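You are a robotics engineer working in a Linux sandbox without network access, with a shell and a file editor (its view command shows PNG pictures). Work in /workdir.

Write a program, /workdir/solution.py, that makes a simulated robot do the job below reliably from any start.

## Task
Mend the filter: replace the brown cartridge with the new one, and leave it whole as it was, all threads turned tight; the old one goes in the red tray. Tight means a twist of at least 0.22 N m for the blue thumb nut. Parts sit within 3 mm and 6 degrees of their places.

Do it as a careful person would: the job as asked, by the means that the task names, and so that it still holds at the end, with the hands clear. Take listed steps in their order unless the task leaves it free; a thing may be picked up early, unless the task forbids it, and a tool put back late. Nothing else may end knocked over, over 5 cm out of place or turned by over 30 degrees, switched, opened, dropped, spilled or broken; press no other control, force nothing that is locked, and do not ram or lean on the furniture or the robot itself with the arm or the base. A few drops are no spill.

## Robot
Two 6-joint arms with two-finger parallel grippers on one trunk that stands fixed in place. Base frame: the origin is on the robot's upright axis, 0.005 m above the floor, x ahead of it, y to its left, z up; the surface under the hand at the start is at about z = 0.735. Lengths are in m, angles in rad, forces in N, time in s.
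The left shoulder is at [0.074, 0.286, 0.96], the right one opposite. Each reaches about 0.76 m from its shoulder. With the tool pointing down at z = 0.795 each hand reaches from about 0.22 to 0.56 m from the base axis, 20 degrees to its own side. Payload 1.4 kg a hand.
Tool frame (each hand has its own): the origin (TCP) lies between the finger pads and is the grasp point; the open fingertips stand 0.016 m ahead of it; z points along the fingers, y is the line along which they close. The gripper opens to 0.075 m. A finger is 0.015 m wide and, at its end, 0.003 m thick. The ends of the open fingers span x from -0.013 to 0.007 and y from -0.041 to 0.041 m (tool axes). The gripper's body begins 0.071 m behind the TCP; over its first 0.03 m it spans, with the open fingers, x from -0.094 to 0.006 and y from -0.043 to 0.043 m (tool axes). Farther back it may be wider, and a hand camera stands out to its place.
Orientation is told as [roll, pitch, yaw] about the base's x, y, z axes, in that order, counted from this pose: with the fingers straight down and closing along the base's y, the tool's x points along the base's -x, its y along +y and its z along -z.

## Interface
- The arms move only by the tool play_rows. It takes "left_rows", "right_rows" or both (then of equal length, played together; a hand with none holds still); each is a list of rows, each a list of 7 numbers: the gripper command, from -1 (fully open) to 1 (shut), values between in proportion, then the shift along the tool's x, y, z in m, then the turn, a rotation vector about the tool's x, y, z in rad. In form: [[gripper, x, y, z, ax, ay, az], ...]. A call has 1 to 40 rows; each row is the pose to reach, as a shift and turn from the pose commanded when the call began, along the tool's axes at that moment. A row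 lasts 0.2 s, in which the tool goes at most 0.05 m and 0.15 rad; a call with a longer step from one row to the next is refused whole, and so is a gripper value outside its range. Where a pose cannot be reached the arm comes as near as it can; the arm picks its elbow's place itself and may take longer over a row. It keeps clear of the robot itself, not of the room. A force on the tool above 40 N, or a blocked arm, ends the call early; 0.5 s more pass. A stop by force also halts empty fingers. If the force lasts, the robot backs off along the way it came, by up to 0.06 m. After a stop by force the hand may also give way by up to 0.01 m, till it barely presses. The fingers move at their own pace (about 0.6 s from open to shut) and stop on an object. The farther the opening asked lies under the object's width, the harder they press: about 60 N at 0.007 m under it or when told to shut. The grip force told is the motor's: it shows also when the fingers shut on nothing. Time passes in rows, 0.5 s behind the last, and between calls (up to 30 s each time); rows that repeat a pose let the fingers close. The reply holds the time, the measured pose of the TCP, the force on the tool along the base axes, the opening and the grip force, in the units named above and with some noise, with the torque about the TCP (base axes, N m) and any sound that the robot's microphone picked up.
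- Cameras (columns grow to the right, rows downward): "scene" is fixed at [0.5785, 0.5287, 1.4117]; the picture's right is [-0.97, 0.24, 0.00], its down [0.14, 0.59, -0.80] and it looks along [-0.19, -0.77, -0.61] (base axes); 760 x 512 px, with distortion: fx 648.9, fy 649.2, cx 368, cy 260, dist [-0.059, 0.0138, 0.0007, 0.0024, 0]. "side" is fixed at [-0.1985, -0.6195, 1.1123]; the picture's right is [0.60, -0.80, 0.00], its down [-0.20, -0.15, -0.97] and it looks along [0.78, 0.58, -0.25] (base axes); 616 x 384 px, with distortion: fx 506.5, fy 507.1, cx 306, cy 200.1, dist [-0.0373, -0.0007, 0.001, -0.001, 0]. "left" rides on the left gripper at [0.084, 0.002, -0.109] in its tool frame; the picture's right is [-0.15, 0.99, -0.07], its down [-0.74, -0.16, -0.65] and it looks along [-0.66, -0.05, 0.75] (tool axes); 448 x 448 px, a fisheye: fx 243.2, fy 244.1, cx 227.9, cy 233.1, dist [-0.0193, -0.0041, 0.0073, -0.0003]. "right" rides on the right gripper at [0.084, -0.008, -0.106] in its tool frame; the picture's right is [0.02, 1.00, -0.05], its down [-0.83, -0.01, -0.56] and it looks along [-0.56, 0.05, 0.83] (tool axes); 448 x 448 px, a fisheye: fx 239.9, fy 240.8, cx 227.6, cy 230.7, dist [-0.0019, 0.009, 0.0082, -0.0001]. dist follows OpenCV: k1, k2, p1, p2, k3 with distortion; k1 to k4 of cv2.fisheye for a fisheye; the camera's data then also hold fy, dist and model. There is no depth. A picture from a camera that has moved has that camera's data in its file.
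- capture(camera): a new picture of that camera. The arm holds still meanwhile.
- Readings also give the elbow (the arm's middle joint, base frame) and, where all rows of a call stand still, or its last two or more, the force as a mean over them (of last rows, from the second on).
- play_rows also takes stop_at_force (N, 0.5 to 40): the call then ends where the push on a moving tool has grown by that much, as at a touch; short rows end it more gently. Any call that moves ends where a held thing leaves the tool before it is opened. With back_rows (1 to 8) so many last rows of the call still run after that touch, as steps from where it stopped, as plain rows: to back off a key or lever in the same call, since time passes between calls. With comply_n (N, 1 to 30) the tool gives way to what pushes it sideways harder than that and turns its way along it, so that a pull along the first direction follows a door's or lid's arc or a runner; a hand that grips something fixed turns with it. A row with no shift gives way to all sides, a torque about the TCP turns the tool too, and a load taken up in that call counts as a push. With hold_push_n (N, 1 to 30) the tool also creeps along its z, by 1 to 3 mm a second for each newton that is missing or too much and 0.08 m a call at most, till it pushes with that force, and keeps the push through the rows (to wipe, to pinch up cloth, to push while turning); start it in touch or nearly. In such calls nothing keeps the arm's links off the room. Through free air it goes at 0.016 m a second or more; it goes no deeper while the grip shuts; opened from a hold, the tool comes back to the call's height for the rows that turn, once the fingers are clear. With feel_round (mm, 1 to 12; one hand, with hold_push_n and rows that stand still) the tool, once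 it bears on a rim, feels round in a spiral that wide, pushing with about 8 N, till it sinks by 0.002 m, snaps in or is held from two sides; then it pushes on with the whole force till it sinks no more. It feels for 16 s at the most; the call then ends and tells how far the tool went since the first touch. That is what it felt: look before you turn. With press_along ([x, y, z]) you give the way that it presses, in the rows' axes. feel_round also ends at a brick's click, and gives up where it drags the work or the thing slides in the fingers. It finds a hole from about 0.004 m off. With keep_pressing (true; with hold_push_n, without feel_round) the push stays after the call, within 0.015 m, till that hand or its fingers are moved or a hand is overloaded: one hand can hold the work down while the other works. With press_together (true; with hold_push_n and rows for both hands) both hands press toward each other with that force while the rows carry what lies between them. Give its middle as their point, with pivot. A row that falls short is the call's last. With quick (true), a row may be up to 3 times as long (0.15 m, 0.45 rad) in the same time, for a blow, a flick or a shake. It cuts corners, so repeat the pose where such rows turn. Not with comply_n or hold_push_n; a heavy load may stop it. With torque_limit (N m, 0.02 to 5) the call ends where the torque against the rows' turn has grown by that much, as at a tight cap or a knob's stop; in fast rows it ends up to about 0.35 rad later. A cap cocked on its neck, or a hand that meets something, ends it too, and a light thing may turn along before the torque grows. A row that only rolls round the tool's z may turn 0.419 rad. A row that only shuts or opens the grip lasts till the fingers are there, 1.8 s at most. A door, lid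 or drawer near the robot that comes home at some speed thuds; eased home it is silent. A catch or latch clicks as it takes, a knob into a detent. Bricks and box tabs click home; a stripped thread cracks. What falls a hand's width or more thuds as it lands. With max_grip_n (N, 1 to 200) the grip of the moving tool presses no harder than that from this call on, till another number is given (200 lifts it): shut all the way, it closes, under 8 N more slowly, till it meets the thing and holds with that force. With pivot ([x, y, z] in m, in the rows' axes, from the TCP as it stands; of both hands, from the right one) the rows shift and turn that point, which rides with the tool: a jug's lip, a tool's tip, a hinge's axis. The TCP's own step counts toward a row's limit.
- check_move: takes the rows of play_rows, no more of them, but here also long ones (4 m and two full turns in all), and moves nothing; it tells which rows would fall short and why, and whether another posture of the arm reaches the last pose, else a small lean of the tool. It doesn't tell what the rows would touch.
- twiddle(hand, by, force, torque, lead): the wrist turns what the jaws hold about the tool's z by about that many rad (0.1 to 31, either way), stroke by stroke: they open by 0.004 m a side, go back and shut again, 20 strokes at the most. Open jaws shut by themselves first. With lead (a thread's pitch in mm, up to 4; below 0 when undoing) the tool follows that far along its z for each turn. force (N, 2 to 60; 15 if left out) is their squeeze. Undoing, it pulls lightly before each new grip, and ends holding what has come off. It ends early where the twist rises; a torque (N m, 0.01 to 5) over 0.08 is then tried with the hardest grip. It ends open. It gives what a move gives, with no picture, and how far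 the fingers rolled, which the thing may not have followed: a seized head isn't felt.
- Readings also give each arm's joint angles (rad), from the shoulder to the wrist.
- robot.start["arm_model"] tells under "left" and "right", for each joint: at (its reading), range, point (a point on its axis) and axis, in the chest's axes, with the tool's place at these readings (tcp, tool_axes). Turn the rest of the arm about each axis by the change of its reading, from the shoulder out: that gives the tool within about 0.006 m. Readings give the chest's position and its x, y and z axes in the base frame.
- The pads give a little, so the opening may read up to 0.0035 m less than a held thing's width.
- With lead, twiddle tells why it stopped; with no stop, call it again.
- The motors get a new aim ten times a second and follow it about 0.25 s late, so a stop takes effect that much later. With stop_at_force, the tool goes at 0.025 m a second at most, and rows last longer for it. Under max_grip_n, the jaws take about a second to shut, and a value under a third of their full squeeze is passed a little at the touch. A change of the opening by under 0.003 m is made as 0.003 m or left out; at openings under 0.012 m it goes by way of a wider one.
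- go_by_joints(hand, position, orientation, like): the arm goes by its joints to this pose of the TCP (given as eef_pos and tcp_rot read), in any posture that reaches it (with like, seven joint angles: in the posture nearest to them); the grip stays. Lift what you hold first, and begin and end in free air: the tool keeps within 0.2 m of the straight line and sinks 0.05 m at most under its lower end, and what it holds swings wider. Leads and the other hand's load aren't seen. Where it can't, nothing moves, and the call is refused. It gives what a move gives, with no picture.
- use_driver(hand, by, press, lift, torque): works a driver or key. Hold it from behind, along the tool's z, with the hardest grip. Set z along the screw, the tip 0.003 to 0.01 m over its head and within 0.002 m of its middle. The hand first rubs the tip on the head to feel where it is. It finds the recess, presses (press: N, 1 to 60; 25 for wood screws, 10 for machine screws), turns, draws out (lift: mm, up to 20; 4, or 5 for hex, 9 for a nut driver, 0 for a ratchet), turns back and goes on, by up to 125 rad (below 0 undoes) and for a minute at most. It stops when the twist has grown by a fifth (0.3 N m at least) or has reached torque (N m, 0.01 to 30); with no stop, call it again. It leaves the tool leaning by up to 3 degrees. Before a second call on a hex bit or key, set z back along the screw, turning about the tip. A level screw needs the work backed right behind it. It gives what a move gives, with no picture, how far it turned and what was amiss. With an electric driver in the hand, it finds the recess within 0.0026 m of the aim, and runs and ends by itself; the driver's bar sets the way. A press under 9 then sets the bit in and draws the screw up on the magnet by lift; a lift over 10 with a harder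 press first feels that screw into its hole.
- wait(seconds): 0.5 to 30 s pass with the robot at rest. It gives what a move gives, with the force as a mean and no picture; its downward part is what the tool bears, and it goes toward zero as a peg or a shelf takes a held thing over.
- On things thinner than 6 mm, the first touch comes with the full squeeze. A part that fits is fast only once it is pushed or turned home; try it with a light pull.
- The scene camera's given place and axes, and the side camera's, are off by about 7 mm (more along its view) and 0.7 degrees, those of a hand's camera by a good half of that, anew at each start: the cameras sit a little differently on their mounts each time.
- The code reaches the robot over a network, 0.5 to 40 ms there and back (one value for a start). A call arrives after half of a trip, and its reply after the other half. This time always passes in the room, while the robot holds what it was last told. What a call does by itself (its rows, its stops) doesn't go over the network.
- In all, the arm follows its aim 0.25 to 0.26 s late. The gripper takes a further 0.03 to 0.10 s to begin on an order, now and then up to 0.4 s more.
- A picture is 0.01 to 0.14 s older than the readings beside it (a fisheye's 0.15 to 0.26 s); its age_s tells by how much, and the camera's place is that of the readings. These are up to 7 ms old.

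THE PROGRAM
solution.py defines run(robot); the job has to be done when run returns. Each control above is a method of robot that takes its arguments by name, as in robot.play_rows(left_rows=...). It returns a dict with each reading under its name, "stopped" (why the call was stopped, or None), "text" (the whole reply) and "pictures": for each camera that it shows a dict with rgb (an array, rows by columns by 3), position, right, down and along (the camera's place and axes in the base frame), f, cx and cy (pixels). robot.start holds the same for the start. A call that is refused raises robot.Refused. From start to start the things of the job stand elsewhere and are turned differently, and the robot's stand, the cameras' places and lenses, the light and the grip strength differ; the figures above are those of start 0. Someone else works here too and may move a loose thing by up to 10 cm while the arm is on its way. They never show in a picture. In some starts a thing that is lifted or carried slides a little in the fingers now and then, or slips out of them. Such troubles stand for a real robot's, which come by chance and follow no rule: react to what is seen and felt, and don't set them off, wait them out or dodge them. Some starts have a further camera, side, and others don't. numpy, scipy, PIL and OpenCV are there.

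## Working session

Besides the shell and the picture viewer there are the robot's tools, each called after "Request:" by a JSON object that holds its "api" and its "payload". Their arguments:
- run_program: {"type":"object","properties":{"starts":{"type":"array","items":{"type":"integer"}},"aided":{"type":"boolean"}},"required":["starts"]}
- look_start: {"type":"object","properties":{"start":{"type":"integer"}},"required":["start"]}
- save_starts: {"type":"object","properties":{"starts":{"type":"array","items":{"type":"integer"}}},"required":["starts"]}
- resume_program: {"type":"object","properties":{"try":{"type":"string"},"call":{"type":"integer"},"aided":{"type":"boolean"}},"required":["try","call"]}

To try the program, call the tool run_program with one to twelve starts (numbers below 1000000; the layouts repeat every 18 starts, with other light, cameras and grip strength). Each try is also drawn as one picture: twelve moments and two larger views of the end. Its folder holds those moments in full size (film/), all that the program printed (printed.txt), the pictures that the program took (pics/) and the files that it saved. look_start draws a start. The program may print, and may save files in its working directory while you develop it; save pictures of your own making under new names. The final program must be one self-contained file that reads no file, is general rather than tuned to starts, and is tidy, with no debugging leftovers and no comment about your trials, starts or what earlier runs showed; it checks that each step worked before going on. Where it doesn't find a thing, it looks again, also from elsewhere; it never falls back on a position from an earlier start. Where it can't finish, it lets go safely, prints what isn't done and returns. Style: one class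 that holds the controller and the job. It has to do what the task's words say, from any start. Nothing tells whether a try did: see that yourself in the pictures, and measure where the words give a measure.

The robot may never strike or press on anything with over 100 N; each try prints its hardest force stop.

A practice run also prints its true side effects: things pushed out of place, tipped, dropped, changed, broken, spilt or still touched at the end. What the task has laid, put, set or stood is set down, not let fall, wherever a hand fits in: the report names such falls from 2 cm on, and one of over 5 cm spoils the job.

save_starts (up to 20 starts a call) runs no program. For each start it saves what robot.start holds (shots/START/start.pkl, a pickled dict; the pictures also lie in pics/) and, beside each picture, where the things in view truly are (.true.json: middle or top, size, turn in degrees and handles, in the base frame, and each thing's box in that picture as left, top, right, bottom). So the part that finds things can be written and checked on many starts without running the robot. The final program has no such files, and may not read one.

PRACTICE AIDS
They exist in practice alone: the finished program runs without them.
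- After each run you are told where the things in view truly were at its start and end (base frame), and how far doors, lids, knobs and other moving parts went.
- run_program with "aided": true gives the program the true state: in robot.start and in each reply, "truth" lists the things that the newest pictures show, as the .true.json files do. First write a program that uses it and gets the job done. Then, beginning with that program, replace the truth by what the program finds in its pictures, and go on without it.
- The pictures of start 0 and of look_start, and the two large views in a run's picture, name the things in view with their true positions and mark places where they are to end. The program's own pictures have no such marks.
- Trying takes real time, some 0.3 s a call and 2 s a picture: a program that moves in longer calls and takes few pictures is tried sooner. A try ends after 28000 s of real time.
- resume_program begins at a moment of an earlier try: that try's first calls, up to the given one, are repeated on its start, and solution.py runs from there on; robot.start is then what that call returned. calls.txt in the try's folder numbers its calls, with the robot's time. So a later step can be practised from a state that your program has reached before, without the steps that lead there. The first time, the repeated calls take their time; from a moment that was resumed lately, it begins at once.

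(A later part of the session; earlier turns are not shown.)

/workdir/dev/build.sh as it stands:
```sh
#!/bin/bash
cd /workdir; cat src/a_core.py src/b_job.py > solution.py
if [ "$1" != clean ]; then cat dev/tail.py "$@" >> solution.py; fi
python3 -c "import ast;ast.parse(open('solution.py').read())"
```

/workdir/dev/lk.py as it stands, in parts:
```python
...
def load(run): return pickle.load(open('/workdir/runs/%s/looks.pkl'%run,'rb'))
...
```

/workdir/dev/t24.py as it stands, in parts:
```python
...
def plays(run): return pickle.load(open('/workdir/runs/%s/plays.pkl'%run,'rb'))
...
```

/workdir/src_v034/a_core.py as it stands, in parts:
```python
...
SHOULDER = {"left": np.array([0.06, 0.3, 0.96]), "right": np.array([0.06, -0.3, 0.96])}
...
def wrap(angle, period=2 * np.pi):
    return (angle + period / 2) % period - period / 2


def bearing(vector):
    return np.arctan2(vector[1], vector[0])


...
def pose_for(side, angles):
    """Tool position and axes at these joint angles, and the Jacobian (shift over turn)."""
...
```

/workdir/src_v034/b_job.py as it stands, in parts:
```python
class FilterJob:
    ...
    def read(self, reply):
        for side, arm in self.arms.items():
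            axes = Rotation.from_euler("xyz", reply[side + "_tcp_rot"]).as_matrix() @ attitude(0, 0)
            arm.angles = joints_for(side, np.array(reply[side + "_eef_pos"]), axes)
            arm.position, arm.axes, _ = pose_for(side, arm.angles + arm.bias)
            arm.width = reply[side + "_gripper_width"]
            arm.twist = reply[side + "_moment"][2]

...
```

```bash
cd /workdir && cat dev/s31.py; grep -n "TIGHT\|FIRM\|PITCH\|THREAD_TOP =" src/a_core.py; for v in src_v017 src_v022 src_v025; do echo == $v; sed -n '/def run_down/,/# Mishaps/p' $v/b_job.py | head -45; done
```

```text
import re,sys,numpy as np,pickle
sys.path[:0]=['/workdir/src']
from a_core import *
for r in sys.argv[1:]:
    s=open('/workdir/runs/%s/dbg.txt'%r).read().split('\n'); T=[i for i,l in enumerate(s) if '> tighten' in l]
    P={p[0]:p for p in pickle.load(open('/workdir/runs/%s/plays.pkl'%r,'rb'))}
    print(r); o=None
    for t in T:
        row=[]
        for l in s[t:]:
            if '< tighten' in l: row.append('=> '+l.split()[-1]); break
            m=re.match(r'(\d+) .*\.play \d+ \[(\S+) (\S+) (\S+)\].* F \[(.*), (.*), (.*)\] Mz (\S+)',l)
            if m:
                v=np.array(list(map(float,m.groups()[1:]))); y=np.degrees(bearing(pose_for(P[int(m[1])][1],P[int(m[1])][4])[1][:,1]))
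                if o is None: o=v
                if not row: y0=y
                row.append('%.0f:(%.1f,%.1f)F%.0f,%.0f,%.0f M%.0f'%((y0-y+180)%360-180,*(v-o)[:2],*v[3:6],v[6]*100))
        print('  ',' | '.join(row[-14:]))
46:ROD_TOP, FILTER_TOP, THREAD_TOP, PITCH = 0.155, 0.176, 0.150, 0.001
69:TIGHT, FIRM = 0.22 + 0.11, 0.4
== src_v017
== src_v022
== src_v025
    def run_down(self, lean, low, high):
        """Turns the nut down stroke by stroke until it is tight."""
        drags = [0.05]
        for _ in range(50):
            start = high - (high - self.tool_yaw()) % (np.pi / 3)
            self.let_go()
            self.grip_nut(start, lean)
            angle = low - self.tool_yaw()
            if not self.twist(angle, PITCH * angle / (2 * np.pi), pace=0.2, press=self.give(), torque_limit=0.1):
                drags.append(self.arm.twist)
            elif self.tighten(low, np.median(drags)):
                self.let_go()
                return
        raise RuntimeError("the nut does not get tight")

    def tighten(self, low, drag):
        """Turns the nut on in small steps, pressing the base to the table; tells whether the twist grew firm."""
        twists = []
        while self.tool_yaw() > low and len(twists) < 40:
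            self.twist(-0.05 - 0.1 * max(twists + [0.0]), pace=0.11, press=2.5 * self.give())
            twists.append(self.arm.twist - drag)
            firm = len(twists) >= 3 and np.mean(twists[-3:]) > FIRM
            base_turns_along = len(twists) >= 8 and np.mean(twists[-8:-4]) > TIGHT + 0.1 < np.mean(twists[-4:])
            if firm or base_turns_along:
                return True
        return False

    # Mishaps
```

```bash
cd /workdir && sed -n 268,470p src/b_job.py
```

```text
                best, merit = fit, fit.merit
        if best:
            held.position, held.axes = (best.position - arm.position) @ arm.axes, arm.axes.T @ best.axes

    def calibrate(self, name):
        """Learns the offsets of the joint readings from several views of one upright thing."""
        arm = self.arm
        doubt = np.diag(np.repeat([0.015, 0.06, 0.1], 3) ** 2)
        tilt, sightings = 0.07, []
        for height, yaw, lean in ((0.3, 0, 0.3), (0.26, 0.8, 0.35), (0.24, 0.5, 0.05), (0.24, -0.5, 0.05),
                                  (0.26, -0.8, 0.35), (0.24, 0, 0.5)):
            view = self.look_from(self.places[name], height, yaw, lean)
            fit = self.spot(view, name, self.places[name], 0.13, tilt)
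            if fit is None:
                continue
            miss = np.r_[self.places[name] - fit.position, np.cross(fit.axes[:, 2], UP)[:2]]
            if norm(miss[:2]) > 0.02:
                doubt[6:8, 6:8] += 0.01 * np.eye(2)
            shift, turn = np.split(pose_for(arm.side, arm.angles + arm.bias)[2], 2)
            slopes = np.block([[shift + np.cross(turn.T, fit.position - arm.position).T, -np.eye(3)], [turn[:2], np.zeros((2, 3))]])
            noise = 2 * np.linalg.inv(fit.knowledge + 100 * np.eye(6)) + spread(0.0015, 0.004)
            gain = doubt @ slopes.T @ np.linalg.inv(slopes @ doubt @ slopes.T + noise[:5, :5])
            doubt = doubt - gain @ slopes @ doubt
            arm.bias, self.places[name] = arm.bias + gain[:6] @ miss, self.places[name] + gain[6:] @ miss
            arm.position, arm.axes, _ = pose_for(arm.side, arm.angles + arm.bias)
            sightings.append((view, fit))
        if len(sightings) < 3:
            raise RuntimeError(f"the {name} is not to be seen clearly")
        arm.camera_quality = 1.0
        return sightings

    def find_filter(self):
        """Looks over the table with both hands, and sets the nearer arm to work."""
        found = []
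        for yaw in (0.0, -0.6, 0.6):
            for self.arm in self.arms.values():
                shoulder = SHOULDER[self.arm.side]
                self.move(shoulder + [0.29, -0.1 * shoulder[1], 0.09], attitude(yaw * np.sign(shoulder[1]), 0.35), leaning=True)
                found.append(self.spot(self.look(), "filter", shoulder + [0.4, 0.0, -0.225], 0.45, 0.07))
            found = [fit for fit in found if fit and fit.quality > 0.65]
            if found:
                break
        else:
            raise RuntimeError("the filter is not to be seen")
        self.places["filter"] = max(found, key=lambda fit: fit.matched.sum()).position
        near, self.arm = sorted(self.arms.values(), key=lambda arm: norm(self.places["filter"] - SHOULDER[arm.side]))
        self.stand_by()
        self.arm = near

    def survey(self):
        """Finds the filter, its spout, the new cartridge, the tray and the bare table between them."""
        self.find_filter()
        sightings = self.calibrate("filter")
        self.spout = spout_direction(sightings)
        middle, shoulder = self.places["filter"], SHOULDER[self.arm.side]
        views, cartridges, trays = [view for view, _ in sightings[2:]], [], []
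        lookouts = (0.6, 0.33), (0, 0.33), (-0.6, 0.33), (-0.4, 0.48), (0.4, 0.48), (1.0, 0.36), (-1.0, 0.36)
        for index, (swing, out) in enumerate(lookouts):
            yaw = self.facing(middle) + swing
            self.travel(np.r_[shoulder[:2], middle[2] + 0.3] + out * heading(yaw), attitude(yaw, 0.45))
            views.append(self.look())
            cartridge, tray = self.spot(views[-1], "new cartridge", middle, 0.45), red_tray(views[-1], middle, 0.8)
            if cartridge and cartridge.score > 0.55 and norm(cartridge.position - middle) > 0.07:
                cartridges.append((cartridge.score, cartridge.position))
            if tray is not None:
                trays.append((-norm(tray - views[-1].eye), tray))
            if index >= 2 and cartridges and trays and min(most_seen(cartridges, 0.02)[0], most_seen(trays, 0.05)[0]) > 1:
                break
        if not cartridges or not trays:
            raise RuntimeError("the red tray is not to be seen" if cartridges else "the new cartridge is not to be seen")
        self.places["new cartridge"], self.places["tray"] = most_seen(cartridges, 0.02)[1], most_seen(trays, 0.05)[1]
        self.table = bare_table(views, middle, np.array([middle, self.places["tray"]]))

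    # Planning

    def posts(self, without):
        """Everything on the table but this part, as upright posts."""
        base = self.places["filter"]
        posts = [(*base[:2], 0.066, base[2] + 0.03)]
        posts += [(*(base + out * heading(self.spout))[:2], 0.005, base[2] + high + 0.005) for out, high in SPOUT[3:]]
        if without not in self.stack:
            posts.append((*base[:2], 0.03, base[2] + FILTER_TOP))
        for name, place in self.places.items():
            if name == "tray" and without != "old cartridge":
                posts.append((*place[:2], 0.1, place[2] + 0.03))
            elif name in SHAPES and name != without:
                posts.append((*place[:2], max(0.022, GRIPS[name].width / 2), place[2] + length_of(name)))
        return np.array(posts)

    def seat_of(self, name):
        return self.places["filter"] + self.stack.get(name, SEAT[name]) * UP

    def at_rod(self, foot):
        return norm((foot - self.places["filter"])[:2]) < 0.025

    def grip_pose(self, name, foot, yaw, lean):
        axes = attitude(yaw, lean)
        return foot + GRIPS[name].height * UP - axes @ GRIPS[name].point, axes

    def best_yaw(self, name, foot, leans, yaws=None, offset=np.zeros(3), aside=0.0):
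        """The cost and the yaw of the best way to hold a part whose foot is here, at one lean or at each of several.

        The offset, which turns with the hand, is that from the part's usual grip; aside turns the yaw that is liked best.
        """
        base = self.places["filter"]
        on_rod = self.at_rod(foot)
        posts = self.posts(name)
        posts = posts[norm(posts[:, :2] - foot[:2]) > 0.02]
        rise = base[2] + ROD_TOP + 0.015 - foot[2] if on_rod else 0.03
        points = gripper_points(min(OPEN, GRIPS[name].width + 0.018))
        ahead, choices = self.facing(foot), []
        for yaw in ahead + (np.radians(np.arange(-100, 101, 10)) if yaws is None else wrap(yaws - ahead)):
            poses = [self.grip_pose(name, foot + spin(yaw * UP) @ offset, yaw, lean) for lean in np.atleast_1d(leans)]
            margin = min(self.margin(position + lift * UP, axes) for position, axes in poses for lift in (0, rise))
            hand = np.vstack([position + points @ axes.T for position, axes in poses])
            gap = min(clearance(hand, posts), (abs(hand[:, :2]) - STAND_CORNER).max(axis=1).min())
            cost = 0.25 * abs(yaw - ahead - aside) + 5 * max(0.15 - margin, 0) + 60 * max(0.04 - margin, 0)
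            choices.append((cost + 60 * max((0.012 if on_rod else 0.025) - gap, 0) + 600 * max(0.005 - gap, 0), yaw))
        return min(choices)

    def best_grip(self, name, foot, goal=None, aside=0.0):
        """Cost, yaw and lean for taking a part at foot, so that it can also be stood at goal."""
        choices = []
        for lean in np.radians(np.arange(-15, 56 if is_tall(name) else 36, 5)):
            cost, yaw = self.best_yaw(name, foot, lean, aside=aside)
            if goal is not None:
                cost += self.best_yaw(name, goal, lean)[0]
            choices.append((cost + abs(lean - 0.12), yaw, lean))
        return min(choices)

    def free_spot(self, name, leans, wish, offset=np.zeros(3)):
        """A place on bare table, near wish, where the hand has room to stand this part, and the yaw for it."""
        grid, room = (array.reshape(-1, *array.shape[2:]) for array in self.table)
        out = norm((grid - SHOULDER[self.arm.side])[:, :2])
        cost = norm(grid - wish) + 1.5 * np.maximum(abs(out - 0.39) - 0.04, 0) + 6 * np.maximum(0.075 - room, 0)
        for other, place in self.places.items():
            apart = {"filter": 0.15, "tray": 0.15}.get(other, 0.14 if name == "flask" and "cartridge" in other else 0.08)
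            cost += 20 * np.maximum(apart - norm((grid - place)[:, :2]), 0)
        cost[room < 0.04] = np.inf
        choices = []
        while np.isfinite(cost.min()) and len(choices) < 30:
            spot = grid[cost.argmin()]
            effort, yaw = self.best_yaw(name, spot, leans, offset=offset)
            choices.append((cost.min() + 0.3 * effort, spot, yaw))
            cost[norm(grid - spot) < 0.035] = np.inf
        if not choices:
            raise RuntimeError(f"there is no room on the table for the {name}")
        return min(choices, key=lambda choice: choice[0])[1:]

    # Handling

    def held_lean(self):
        """The lean of the tool at which the held part is upright."""
        return np.arctan2(-self.held.axes[0, 2], -self.held.axes[2, 2])

    def held_foot(self):
        return self.arm.position + self.arm.axes @ self.held.position

    def carry_pose(self, foot, yaw):
        axes = attitude(yaw, self.held_lean())
        return foot - axes @ self.held.position, axes

    def close_on(self, name, yaw, lean, heights):
        """Comes down over a part by sight, through these heights, and grips it. Tells whether it is held."""
        arm, grip = self.arm, GRIPS[name]
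        part, aim = None, arm.position + arm.axes @ grip.point

        def goal():
            nonlocal part
            if name in self.stack:
                part = self.sight(name)
            elif part is None:
                pose, part = (arm.position, arm.axes), self.locate(name)
                if norm(arm.position - pose[0]) > 0.03:
                    self.travel(*pose)
            elif height > 0.01 or name not in self.fallen:
                part = self.spot(self.look(), name, part.position, 0.02) or part
            foot, yaws = as_if_upright(name, part), grip_yaws(name, part.axes)
            if name == "flask" and is_lying(part.axes):
                foot += (aim - foot) @ part.axes[:, 2] * part.axes[:, 2]
            square = yaw if yaws is None else yaw + min(wrap(yaws - yaw), key=abs)
            if square != yaw and name not in self.stack:
                costs = [self.best_yaw(name, foot, lean, np.array([choice]))[0] for choice in (yaw, square)]
                square = yaw if costs[1] > costs[0] + 2 else square
            position, axes = self.grip_pose(name, foot + height * UP, square, lean)
            if norm((position - arm.position)[:2]) > 0.012 + height / 2:
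                raise LookupError
            return position, axes

        try:
            for height in heights:
                self.settle(goal, 0.0012 + height / 8, tries=1 if height else 4)
        except LookupError:
            return False
        self.set_jaws(0.0, grip.squeeze)
        if abs(arm.width - grip.width) > 0.004:
            self.play([None] * 4, touching=True)
        if abs(arm.width - grip.width) > 0.004:
            self.set_jaws(grip.width + 0.018)
            return False
        first = (part.position - arm.position) @ arm.axes * [1, 0, 1], arm.axes.T @ part.axes
        self.held = SimpleNamespace(name=name, width=arm.width, first=first, position=first[0], axes=first[1])
        return True
```

```bash
cd /workdir && cat > dev/s32.py <<'E'
import re,sys,numpy as np,pickle
sys.path[:0]=['/workdir/src']
from a_core import *
for r in sys.argv[1:]:
    r=r.split('/')[-1]
    try: s=open('/workdir/runs/%s/dbg.txt'%r).read().split('\n')
    except Exception: continue
    T=[i for i,l in enumerate(s) if '> tighten' in l]
    P={p[0]:p for p in pickle.load(open('/workdir/runs/%s/plays.pkl'%r,'rb'))}
    out=[]
    for t in T:
        ys=[];ms=[]
        for l in s[t:]:
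            if '< tighten' in l: res=l.split()[-1]; break
            m=re.match(r'(\d+) .*\.play \d+ \[(\S+) (\S+) (\S+)\].* F \[(.*), (.*), (.*)\] Mz (\S+)',l)
            if m:
                v=np.array(list(map(float,m.groups()[1:]))); p=P[int(m[1])]; pos,ax,_=pose_for(p[1],p[4])
                ys.append(np.degrees(wrap(bearing(ax[:,1])-np.pi/2-bearing(pos-SHOULDER[p[1]])))); ms.append(v[6])
        out.append('[yaw %4.0f -> %4.0f (%3.0f) n%2d M %.2f..%.2f => %s]'%(ys[0],ys[-1],ys[0]-ys[-1],len(ys),np.mean(ms[:2]),np.mean(ms[-3:]),res[:5]))
    print(r[4:],p[1][0],' '.join(out))
E
python3 dev/s32.py runs/029_* runs/032_*; head -5 runs/034_start300/calls.txt; tail -40 runs/034_start300/calls.txt | cut -c1-200
```

```text
start200 l [yaw  -71 -> -103 ( 33) n18 M 0.10..0.38 => 0.363]
start201 l 
start202 l [yaw  -70 -> -105 ( 35) n21 M 0.06..0.35 => 0.317] [yaw   73 ->   71 (  2) n 6 M 0.20..0.47 => 0.443]
start203 l [yaw  -54 ->  -60 (  6) n 5 M 0.12..0.12 => 0.085] [yaw   50 ->   32 ( 18) n 8 M 0.21..0.44 => 0.405]
start204 l [yaw  -70 -> -104 ( 35) n27 M 0.09..0.45 => 0.400]
start205 l [yaw  -76 -> -101 ( 25) n14 M 0.12..0.23 => 0.210] [yaw   78 ->   72 (  6) n 8 M 0.25..0.44 => 0.400]
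start206 l [yaw  -96 -> -108 ( 13) n 9 M 0.18..0.26 => 0.233] [yaw   71 ->   59 ( 12) n10 M 0.24..0.37 => 0.357]
start207 l [yaw  -73 -> -102 ( 29) n19 M 0.11..0.43 => 0.393]
start208 l [yaw  -78 -> -109 ( 30) n22 M 0.12..0.47 => 0.430]
start209 l [yaw  -42 ->  -71 ( 29) n17 M 0.13..0.46 => 0.420]
start210 l [yaw  -77 -> -107 ( 30) n22 M 0.14..0.41 => 0.363]
start211 l [yaw  -25 ->  -52 ( 27) n36 M 0.09..0.41 => 0.388]
start212 r [yaw  -39 ->  -84 ( 45) n26 M 0.17..0.29 => 0.347]
start213 l [yaw  -74 -> -103 ( 29) n23 M 0.09..0.39 => 0.350]
start214 l [yaw  -75 -> -107 ( 33) n20 M 0.11..0.25 => 0.333]
start215 l [yaw  -96 -> -103 (  7) n 6 M 0.11..0.16 => 0.117] [yaw   74 ->   40 ( 34) n34 M 0.27..0.42 => 0.393]
start216 r [yaw  -41 ->  -64 ( 23) n18 M 0.11..0.32 => 0.313] [yaw   55 ->   47 (  9) n 6 M 0.34..0.48 => 0.440]
start217 l [yaw  -82 -> -104 ( 21) n15 M 0.18..0.39 => 0.350]
start218 l [yaw  -68 -> -101 ( 34) n21 M 0.10..0.44 => 0.410]
start219 l [yaw  -77 ->  -98 ( 22) n13 M 0.12..0.32 => 0.280] [yaw   82 ->   75 (  7) n 6 M 0.32..0.47 => 0.417]
start220 l [yaw  -72 -> -106 ( 33) n21 M 0.12..0.35 => 0.303] [yaw   72 ->   70 (  2) n 5 M 0.22..0.47 => 0.420]
start221 l [yaw  -36 ->  -66 ( 30) n18 M 0.11..0.21 => 0.210] [yaw   52 ->   32 ( 20) n 9 M 0.25..0.45 => 0.423]
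start222 l [yaw  -71 -> -104 ( 33) n21 M 0.14..0.24 => 0.247] [yaw   77 ->   73 (  3) n 5 M 0.28..0.46 => 0.407]
start223 l [yaw  -71 ->  -97 ( 26) n18 M 0.10..0.26 => 0.247] [yaw   84 ->   79 (  4) n 6 M 0.26..0.46 => 0.420]
1 2.0 s play_rows
2 2.0 s capture
3 5.9 s play_rows
4 5.9 s capture
5 8.0 s play_rows
753 846.5 s play_rows
754 852.4 s play_rows
755 853.1 s play_rows
756 854.3 s play_rows
757 856.8 s play_rows
758 856.8 s capture
759 858.3 s play_rows
760 858.3 s capture
761 859.7 s play_rows
762 859.7 s capture
763 861.2 s play_rows
764 861.2 s capture
765 862.8 s play_rows
766 867.1 s play_rows
767 868.0 s play_rows
768 868.9 s play_rows
769 869.9 s play_rows
770 870.8 s play_rows
771 871.7 s play_rows
772 872.7 s play_rows
773 873.6 s play_rows
774 874.5 s play_rows
775 875.5 s play_rows
776 876.4 s play_rows
777 877.3 s play_rows
778 878.2 s play_rows
779 879.2 s play_rows
780 880.1 s play_rows
781 881.0 s play_rows
782 882.0 s play_rows
783 882.9 s play_rows
784 883.8 s play_rows
785 884.8 s play_rows
786 885.7 s play_rows
787 886.4 s play_rows
788 887.5 s play_rows
789 889.3 s play_rows
790 889.3 s capture
791 891.3 s play_rows
792 897.9 s play_rows
```

```bash
cd /workdir && dev/build.sh clean && md5sum solution.py && sed -n 470,660p src/b_job.py
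```

```text
ea6d123c5022112872c514d58feb29ee  solution.py
        return True

    def let_go(self):
        name, self.held = self.held.name, None
        self.play([(self.arm.position, self.arm.axes)], touching=True)
        self.set_jaws(GRIPS[name].width + 0.018)

    def take(self, name, goal=None):
        """Takes a part off the rod or off the table, in a grip that suits its goal."""
        arm = self.arm
        if name == "nut" and name in self.stack:
            self.unscrew()
        for aside in (0.0, 0.0, 0.5, -0.5):
            if self.held:
                break
            foot = self.seat_of(name) if name in self.stack else self.places[name]
            _, yaw, lean = self.best_grip(name, foot, goal, aside)
            arm.jaws = max(-1.0, 1 - 2 * (GRIPS[name].width + 0.018) / OPEN)
            clear = max(0.045, ROD_TOP + 0.025 - self.stack[name] - GRIPS[name].height) if name in self.stack else 0.045
            self.travel(*self.grip_pose(name, foot + clear * UP, yaw, lean))
            self.close_on(name, yaw, lean, (0.022, 0.008, 0.0))
        if not self.held:
            raise RuntimeError(f"the {name} could not be gripped")
        self.lift()
        self.watch(self.look())

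    def lift(self):
        """Raises the held part gently off the table, or off the rod."""
        self.stack.pop(self.held.name, None)
        self.places.pop(self.held.name, None)
        rise = ROD_TOP + 0.012 - self.rod_height() if self.at_rod(self.held_foot()) else 0.025
        position, axes = self.arm.position, self.arm.axes
        self.move(position + 0.006 * UP, axes, pace=0.002, touching=True)
        self.move(position + max(rise, 0.006) * UP, axes, pace=0.008, touching=True)

    def stand(self, foot, yaw):
        """Stands the held part here, by touch, and lifts the hand off it."""
        name = self.held.name
        if norm((self.held_foot() - foot)[:2]) > 0.03:
            self.travel(*self.carry_pose(foot + 0.04 * UP, yaw))
        self.watch(self.look())
        pose = self.carry_pose(foot + 0.008 * UP, yaw)
        self.move(*pose, pace=0.012)
        if not self.lower(*pose, 0.025):
            raise RuntimeError(f"nothing bears the {name} where it was to stand")
        self.places[name] = self.held_foot()
        self.let_go()
        self.move(self.arm.position + 0.04 * UP, pace=0.015, leaning=True)

    def park(self):
        name = self.held.name
        self.stand(*self.free_spot(name, self.held_lean(), self.places["filter"]))
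        self.locate(name)

    def over_rod(self, height, yaw, nudge=(0.0, 0.0)):
        """The pose that holds the part's foot this high on the rod's axis, from a new picture."""
        view = self.look()
        if height > ROD_TOP or not is_tall(self.held.name):
            self.watch(view)
        if self.held.name != "flask":
            hide_shape(view, SHAPES[self.held.name], self.held_foot(), self.arm.axes @ self.held.axes)
        if self.is_threaded():
            known = SimpleNamespace(position=self.places["filter"], axes=np.eye(3))
            base = self.spot(view, "filter", known.position, 0.02) or known
            self.places["filter"] = base.position
        else:
            base = self.locate("filter", view)
        return self.carry_pose(base.position + height * base.axes[:, 2] + spin(yaw * UP) @ [*nudge, 0.0], yaw)

    def ease_down(self, yaw, nudge, catch, goal):
        """Lowers the held part by touch past a height where it may catch; tells whether it got down to the goal."""
        pose = self.settle(lambda: self.over_rod(catch + 0.009, yaw, nudge), 0.0015, tries=3)
        stuck_at, radii = np.inf, []
        while True:
            self.lower(np.r_[pose[0][:2], self.arm.position[2]], pose[1], self.rod_height() - goal + 0.004)
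            pose = self.over_rod(goal, yaw, nudge)
            if self.rod_height() < goal + SEATED_WITHIN.get(self.held.name, 0.007):
                return True
            if self.rod_height() < stuck_at - 0.004:
                stuck_at, radii = self.rod_height(), [0.0025, 0.004]
            if not radii:
                return False
            self.rub(*pose, radii.pop(0))

    def thread_on(self, yaw, seat):
        """Slides the held part down the rod to this height; where it stays caught, it starts anew a little aside."""
        name = self.held.name
        flask = name == "flask"
        stages = [PAST_PLATE] * flask + [(CATCH.get(name, ROD_TOP), seat)]
        for nudge in (0.003 if flask else 0.0015) * np.array([(0, 0), (0, 0), (-1, 0), (1, 0), (0, 1), (0, -1)][flask:]):
            self.travel(*self.carry_pose(self.places["filter"] + (ROD_TOP + 0.025) * UP, yaw))
            self.settle(lambda: self.over_rod(ROD_TOP + 0.016, yaw), 0.003)
            if not is_tall(name) and norm(self.held.position - self.held.first[0]) > 0.005:
                raise RuntimeError(f"the {name} has slid in the fingers")
            for height in (0.125, 0.08) * (name == "new cartridge"):
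                self.settle(lambda: self.over_rod(height, yaw), 0.003, tries=2)
            if all(self.ease_down(yaw, nudge, *stage) for stage in stages) or flask and self.rod_height() < seat + 0.014:
                return
            wedged = flask and CATCH[name] + 0.01 < self.rod_height() < PAST_PLATE[1]
            self.lift()
            if wedged or flask and self.sight("plate").rise > 0.003:
                break
        raise RuntimeError(f"the {name} does not go down the rod")

    def rod_height(self):
        return (self.held_foot() - self.places["filter"])[2]

    def is_threaded(self):
        """Whether the hand holds a part that is round the rod."""
        return bool(self.held) and self.at_rod(self.held_foot()) and self.rod_height() < ROD_TOP

    def mount(self):
        """Puts the held part in its place on the filter; one that was reached from afar is first gripped anew."""
        name = self.held.name
        if abs(self.held_lean()) > 0.65:
            self.park()
            self.take(name, self.seat_of(name))
        if name == "nut":
            self.screw_on()
        else:
            self.thread_on(self.best_yaw(name, self.seat_of(name), self.held_lean())[1], SEAT[name])
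            self.let_go()
            self.stack[name] = SEAT[name]
        self.move(np.r_[self.arm.position[:2], self.places["filter"][2] + FILTER_TOP + 0.025], pace=0.015, leaning=True)
        if name == "flask":
            self.feel_on_rod(name)
        if self.stack[name] > SEAT[name] or self.sight(name).rise > 0.003:
            raise RuntimeError(f"the {name} does not sit down in its place")

    def find_tray(self):
        for yaw in (None, 0.0, 0.6, -0.6):
            view = self.look() if yaw is None else self.look_from(self.places["tray"], 0.3, yaw, 0.45)
            tray = red_tray(view, self.places["tray"], 0.24)
            if tray is not None:
                self.places["tray"] = tray
                return tray
        raise RuntimeError("the red tray is not to be seen")

    def discard(self):
        """Stands the held cartridge in the tray, or where the other arm can take it if the tray is too far."""
        name = self.held.name
        for _ in range(4):
            tray = self.places["tray"]
            cost, yaw = self.best_yaw(name, tray, self.held_lean())
            if cost > 1.5:
                self.stand(*self.free_spot(name, self.held_lean(), np.array([0.36, 0.0, tray[2]])))
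                return
            self.travel(*self.carry_pose(tray + 0.13 * UP, yaw))
            if norm(self.find_tray() - tray) < 0.025:
                self.move(*self.carry_pose(self.places["tray"] + 0.045 * UP, yaw), leaning=True)
                self.stand(self.places["tray"] + 0.006 * UP, yaw)
                self.move(self.arm.position + 0.09 * UP, leaning=True)
                if norm((self.find_tray() - self.places[name])[:2]) > IN_TRAY:
                    raise RuntimeError(f"the {name} is not in the tray")
                return
        raise RuntimeError("the red tray does not stay in one place")

    # The nut

    def stroke_range(self):
        """The lean and the lowest and highest yaw at which the hand can turn the nut."""
        foot = self.places["filter"] + (THREAD_TOP + 0.015) * UP
        ahead, choices = self.facing(foot), []
        for lean in np.radians(np.arange(0, 36, 5)):
            yaws = ahead + np.radians(np.arange(-105, 106, 5))
            good = np.array([self.margin(*self.grip_pose("nut", foot, yaw, lean)) > 0.06 for yaw in yaws])
            for run_of_yaws in np.split(yaws, np.flatnonzero(~good)):
                run_of_yaws = run_of_yaws[np.isin(run_of_yaws, yaws[good])]
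                if len(run_of_yaws) > 12:
                    choices.append((min(np.ptp(run_of_yaws), 3.3) - 3 * lean, lean, run_of_yaws[0], run_of_yaws[-1]))
        if not choices:
            raise RuntimeError("the nut is out of reach")
        return max(choices)[1:]

    def tool_yaw(self):
        ahead = self.facing(self.arm.position)
        return ahead + wrap(bearing(self.arm.axes[:, 1]) - np.pi / 2 - ahead)

    def twist(self, angle, rise=0.0, pace=0.3, press=0.0, **options):
        """Turns the hand about the nut's upright axis; tells whether it was stopped."""
        arm = self.arm
        hub = arm.position + arm.axes @ GRIPS["nut"].point
        if self.held:
            hub = self.held_foot()
        shares = np.linspace(0, 1, int(abs(angle) / pace) + 2)[1:]
        poses = [(hub + spin(share * angle * UP) @ (arm.position - hub) + (share * rise - press) * UP,
                  spin(share * angle * UP) @ arm.axes) for share in shares]
        return self.play(poses + [None], touching=bool(self.held), quick=pace > 0.12, **options)

    def grip_nut(self, yaw, lean):
        """Grips the nut on the rod, with the hand near this yaw."""
```

```bash
cd /workdir && sed -n 1,130p src/a_core.py; cat dev/tail.py
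```

```text
"""Mend the water filter: strip the stack, swap the cartridge, rebuild it and tighten the nut.

Every part is found by fitting its outline to the hand camera's picture. The same fits give the
camera's seat on the gripper and the offsets of the joint readings.
"""
from contextlib import suppress
from itertools import product
from types import SimpleNamespace

import cv2
import numpy as np
from scipy.spatial.transform import Rotation

UP = np.array([0.0, 0.0, 1.0])

# The arms.
SHOULDER = {"left": np.array([0.06, 0.3, 0.96]), "right": np.array([0.06, -0.3, 0.96])}
SHOULDER_OUT, UPPER_ARM, FOREARM, FOREARM_BEND, WRIST_LINK = 0.02, 0.264, 0.2522, 0.2402, 0.074
WRIST = np.array([-0.044, 0.0, -0.1663])
STAND_CORNER = np.array([0.165, 0.43])
JOINT_LOW = np.array([-2.0, -1.2, 0.5, -1.536, -1.5, -2.06])
JOINT_HIGH = np.array([2.0, 2.0, 3.05, 1.536, 1.5, 2.06])
PLAY = np.array([0.003, 0.007, 0.005, 0.003, 0.004, 0.003])
FINGER_EDGE = np.array([[-0.0302, 0.0, -0.0167], [-0.0063, 0.0, 0.0158], [0.0056, 0.0, 0.016],
                        [0.0064, 0.0025, 0.016], [0.0066, 0.0072, -0.0114], [0.0068, 0.0189, -0.04]])

# How each material differs from its surroundings, as weights on the logarithms of R, G and B.
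WHITE, BLUE, ORANGE, BROWN, BLACK, CLEAR = range(6)
TINT = np.array([[-0.8, 0.0, 1.1], [-0.6, 0.0, 0.6], [1.1, -0.9, 0.0],
                 [0.3, -1.0, 0.0], [-0.5, -0.2, 0.0], [-1.8, -0.4, 2.2]])

# Upright cone pieces: material, x, y, lower radius, lower z, upper radius, upper z.
BASE = [(WHITE, 0, 0, 0.0651, 0.0, 0.0651, 0.0165), (WHITE, 0, 0, 0.0651, 0.0165, 0.056, 0.026)]
BORE = (BLACK, 0, 0, 0.0093, 0.085, 0.0093, 0.0851)
SHAPES = {
    "old cartridge": [(BROWN, 0, 0, 0.0215, 0.0, 0.0215, 0.084), (BROWN, 0, 0, 0.0215, 0.084, 0.0205, 0.085)],
    "new cartridge": [(WHITE, 0, 0, 0.0217, 0.0, 0.0217, 0.084), (WHITE, 0, 0, 0.0217, 0.084, 0.0205, 0.085), BORE],
    "plate": [(ORANGE, 0, 0, 0.0217, 0.0005, 0.0217, 0.0035), (ORANGE, 0, 0, 0.0108, 0.0035, 0.0108, 0.0155)],
    "flask": [(CLEAR, 0, 0, 0.0285, 0.0, 0.0285, 0.102), (CLEAR, 0, 0, 0.0285, 0.102, 0.023, 0.108)],
    "washer": [(BLACK, 0, 0, 0.014, 0.0005, 0.014, 0.0095)],
    "nut": [(BLUE, 0, 0, 0.0081, 0.0, 0.0081, 0.0142), (BLUE, 0, 0, 0.0124, 0.0142, 0.0124, 0.0255)]
    + [(BLUE, 0.0121 * np.cos(a), 0.0121 * np.sin(a), 0.0049, 0.0142, 0.0049, 0.0255)
       for a in np.arange(6) * np.pi / 3],
}
SEAT = {"old cartridge": 0.026, "new cartridge": 0.026, "plate": 0.111, "flask": 0.026, "washer": 0.134, "nut": 0.144}
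ROD_TOP, FILTER_TOP, THREAD_TOP, PITCH = 0.155, 0.176, 0.150, 0.001
CATCH = {"flask": 0.051, "new cartridge": 0.043}
PAST_PLATE = (0.12, 0.1)
SEATED_WITHIN = {"nut": 0.002, "flask": 0.0065}
SPOUT = np.array([(0.048, 0.07), (0.048, 0.09), (0.048, 0.11), (0.05, 0.13), (0.057, 0.142), (0.067, 0.149),
                  (0.078, 0.15), (0.089, 0.147), (0.1, 0.14), (0.109, 0.128), (0.114, 0.114), (0.116, 0.102)])

# How each part is held: the point of the tool that meets its axis, how high on it, its width and the squeeze.
CARTRIDGE_GRIP = SimpleNamespace(point=np.array([-0.003, 0.0, 0.005]), height=0.074, width=0.0424, squeeze=25)
GRIPS = {
    "old cartridge": CARTRIDGE_GRIP,
    "new cartridge": CARTRIDGE_GRIP,
    "plate": SimpleNamespace(point=np.array([-0.001, 0.0, 0.011]), height=0.014, width=0.021, squeeze=30),
    "flask": SimpleNamespace(point=np.array([-0.003, 0.0, 0.005]), height=0.092, width=0.0567, squeeze=25),
    "washer": SimpleNamespace(point=np.array([-0.001, 0.0, 0.012]), height=0.008, width=0.027, squeeze=25),
    "nut": SimpleNamespace(point=np.array([-0.002, 0.0, 0.003]), height=0.02, width=0.0297, squeeze=40),
}
# The leans between which the wrist rights a fallen part, facing its top or its foot; for short parts and for tall ones.
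QUARTER_TURNS = {False: [(-0.64, 0.8), (0.76, -0.68)], True: [(-0.61, 0.96), (0.72, -0.85)]}
OPEN = 0.075
IN_TRAY = 0.05
ATTEMPTS = 6
# The twist that counts as tight, with a margin for the joints' friction, and the twist that is aimed at.
TIGHT, FIRM = 0.22 + 0.11, 0.4


def spin(vector):
    return Rotation.from_rotvec(vector).as_matrix()


def rotvec(matrix):
    return Rotation.from_matrix(matrix).as_rotvec()


def norm(vectors):
    return np.linalg.norm(vectors, axis=-1)


def unit(vectors):
    return vectors / (norm(vectors)[..., None] + 1e-12)


def wrap(angle, period=2 * np.pi):
    return (angle + period / 2) % period - period / 2


def bearing(vector):
    return np.arctan2(vector[1], vector[0])


def heading(angle):
    return np.array([np.cos(angle), np.sin(angle), 0.0])


def attitude(yaw, lean):
    """Tool axes with level jaws, facing along yaw, the fingers leaning that way from straight down."""
    return spin(yaw * UP) @ spin([0.0, np.pi - lean, 0.0])


def joints_for(side, position, axes):
    """Joint angles for a tool pose; the arm is stretched toward one that is too far."""
    wrist = position + axes @ WRIST - SHOULDER[side]
    swing = bearing(wrist)
    local = spin(-swing * UP) @ axes
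    pitch = np.arctan2(local[0, 2], local[2, 2]) % (2 * np.pi)
    out = norm(wrist[:2]) - SHOULDER_OUT - WRIST_LINK * np.sin(pitch)
    rise = wrist[2] - WRIST_LINK * np.cos(pitch)
    span = np.hypot(out, rise)
    elbow = np.arccos(np.clip((span**2 - UPPER_ARM**2 - FOREARM**2) / (2 * UPPER_ARM * FOREARM), -1, 1))
    lift = np.arctan2(out, rise) - np.arctan2(FOREARM * np.sin(elbow), UPPER_ARM + FOREARM * np.cos(elbow))
    return np.array([swing, lift, elbow + FOREARM_BEND, pitch - lift - elbow - FOREARM_BEND,
                     np.arcsin(local[1, 2]), np.arctan2(-local[1, 0], local[1, 1])])


def pose_for(side, angles):
    """Tool position and axes at these joint angles, and the Jacobian (shift over turn)."""
    swing = spin(angles[0] * UP)
    pitch = angles[1:4].sum()
    slopes = np.array([np.pi / 2, angles[1], angles[1] + angles[2] - FOREARM_BEND, pitch, pitch - np.pi / 2])
    ways = np.c_[np.sin(slopes), 0 * slopes, np.cos(slopes)] @ swing.T
    links = ways * np.array([SHOULDER_OUT, UPPER_ARM, FOREARM, WRIST_LINK, 0.0])[:, None]
    hubs = SHOULDER[side] + np.vstack([np.zeros(3), np.cumsum(links, axis=0)])
    axes = swing @ spin([0.0, pitch, 0.0]) @ spin([-angles[4], 0.0, 0.0]) @ spin(-angles[5] * UP)
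    position = hubs[-1] - axes @ WRIST
    pins = np.array([UP, swing[:, 1], swing[:, 1], swing[:, 1], ways[4], -axes[:, 2]])


# ---- development logging
import pickle as _pk, functools as _ft, time as _tm, traceback as _tb
_F=open('dbg.txt','w'); _S=SimpleNamespace(n=0,t=0,depth=0,truth={},looks=[],plays=[],job=None,rep=None,states={},t0=_tm.time())
_NM={'brown cartridge':'old cartridge','new cartridge':'new cartridge','orange pressure plate':'plate','clear flask':'flask','black sealing washer':'washer','blue thumb nut':'nut','white filter base':'filter','red tray':'tray'}
def _f(x):
    if isinstance(x,np.ndarray): return '['+' '.join('%.1f'%(v*1000) for v in x)+']' if x.ndim==1 and len(x)<8 else 'M'
    if isinstance(x,(float,np.floating)): return '%.3f'%x
    if isinstance(x,tuple): return '('+' '.join(map(_f,x))+')'
    if isinstance(x,SimpleNamespace): return ' '.join(k[0]+'='+_f(getattr(x,k)) for k in('position','quality','score','rise') if hasattr(x,k))+(' tilt'+_f(np.degrees(x.axes[:2,2])/1000) if hasattr(x,'quality') else '')
    if callable(x) or isinstance(x,list): return '.'
    return str(x)
def note(*a): print('%d %.0f'%(_S.n,_S.t),' '*_S.depth+' '.join(map(_f,a)),file=_F,flush=True)
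def _tr(n):
    t=_S.truth.get(n); return '' if not t else '<%s %s z%s y%s t%s>'%(n,t['centre'][:2],t['foot_top_z'],t['yaw'],t['tilt'])
class _Robot:
    def __init__(s,r): s.r=r; s.start=r.start; s.Refused=r.Refused; s.got(r.start)
    def got(s,rep):
        for t in rep.get('truth') or []: _S.truth[_NM.get(t['name'],t['name'])]=t
        if 'left_eef_pos' in rep: _S.rep=rep; _S.t=rep['time_s']
    def __getattr__(s,name):
        def f(**kw):
            _S.kw=kw; rep=getattr(s.r,name)(**kw); _S.n+=1; s.got(rep)
            if name=='capture': _S.pic=dict(rep['pictures'][kw['camera']]); _S.pic['rgb']=cv2.imencode('.png',_S.pic['rgb'])[1]
            if rep.get('stopped'): note('STOPPED',rep['stopped'])
            for k in rep:
                if 'sound' in k or 'hear' in k: note('SOUND',k,str(rep[k]))
            return rep
        return f
_QUIET={'seat_of','is_threaded','at_rod','read','margin','within_reach','facing','shape_of','refine','give','rod_height','posts','grip_pose','best_yaw','held_lean','held_foot','carry_pose','tool_yaw','steps','look_from','settle','move','travel','locate','held_pose'}
def _wrap(name,fn):
    @_ft.wraps(fn)
    def g(self,*a,**k):
        arm=self.arm
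        if name=='play':
            b=(arm.angles,arm.slack)
            try: r=fn(self,*a,**k)
            finally:
                o,fr,_=pose_for(arm.side,b[0]+b[1]); _S.plays.append((_S.n,arm.side,b,[joints_for(arm.side,o+fr@x[1:4],fr@spin(x[4:])) for x in _S.kw[arm.side+'_rows']],arm.angles,(len(a)>1 and a[1]) or k.get('touching',False),_S.rep[arm.side+'_force']))
                p=a[0][-1]; note('.play',len(a[0]),arm.position,*(['miss',arm.position-p[0],np.degrees(rotvec(arm.axes@p[1].T))/1000] if p is not None else []),'w',arm.width*1000,'F',str(_S.rep[arm.side+'_force']),'Mz',arm.twist)
            return r
        if name=='look':
            r=fn(self); h=self.held
            _S.looks.append(dict(n=_S.n,pic=_S.pic,eye=r.eye,axes=r.axes,tool=(arm.position,arm.axes,arm.width),truth=dict(_S.truth),stack=dict(self.stack),held=h and dict(vars(h)),places=dict(self.places),fits=[]))
            r.rec=_S.looks[-1]; return r
        if name in('spot','sight','watch','over_rod'):
            r=fn(self,*a,**k); h=self.held
            if name=='watch': note('watch',h.name,h.position,'lean',np.degrees(self.held_lean()),_tr(h.name))
            elif name=='over_rod': note('over_rod',a[0],'err',arm.position-r[0],'foot',self.held_foot()-self.places['filter'],_tr(h.name))
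            elif 'axes' not in k: n=a[1] if name=='spot' else a[0]; note(name,n,r,_tr(n))
            return r
        note('>',name,*a,*k.values()); _S.depth+=1
        if _S.depth<=3 and name!='run': _S.states.setdefault(_S.n,_pk.dumps({k:v for k,v in vars(self).items() if k!='robot'}))
        try: r=fn(self,*a,**k)
        except BaseException as e: note('!',name,repr(e)); raise
        finally: _S.depth-=1
        if r is not None and name!='calibrate': note('<',name,*(r if isinstance(r,list) else [r]))
        if name=='lower' and not self.held: note('FELT',(arm.position+arm.axes[:,2]*0.016-self.places['filter'])[2]*1000-6*norm(arm.axes[:2,2]))
        if name=='seek': note('SEEK',a[0],self.places[a[0]],self.fallen.get(a[0],np.eye(3))[:,2]/10,_tr(a[0]))
        if name=='calibrate': note('bias',np.degrees(arm.bias)/1000,'cam',arm.camera[0])
        if name=='survey': note('SURVEY',arm.side,'spout',np.degrees(self.spout),*[x for n,p in self.places.items() for x in(n,p,_tr(n))]); _pk.dump(self.table,open('table.pkl','wb'))
        return r
    return g
for _n,_fn in list(vars(FilterJob).items()):
    if callable(_fn) and not _n.startswith('_') and _n not in _QUIET: setattr(FilterJob,_n,_wrap(_n,_fn))
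_align=align
def align(view,shape,*a,**k):
    r=_align(view,shape,*a,**k)
    if hasattr(view,'rec'): view.rec['fits'].append((next((n for n in SHAPES if SHAPES[n] is shape),'filter'),dict(vars(r))))
    return r
def _resume(job,run,n):
    vars(job).update(_pk.loads(_pk.load(open('/workdir/runs/%s/states.pkl'%run,'rb'))[n])); job.read(job.robot.start); _S.n=n; job.stack={k:SEAT[k] for k in job.stack} if isinstance(job.stack,list) else job.stack
def _main(job): job.run()
def run(robot):
    job=FilterJob(_Robot(robot))
    try: _main(job)
    except Exception: note(_tb.format_exc()); print('CRASH',_tb.format_exc()[-300:])
    finally: note('END real',_tm.time()-_S.t0); _pk.dump(_S.looks,open('looks.pkl','wb')); _pk.dump(_S.plays,open('plays.pkl','wb')); _pk.dump(_S.states,open('states.pkl','wb'))
```

```bash
cd /workdir && dev/build.sh && md5sum solution.py
```

```text
77f310de199a3451b141e98ed996f0da  solution.py
```

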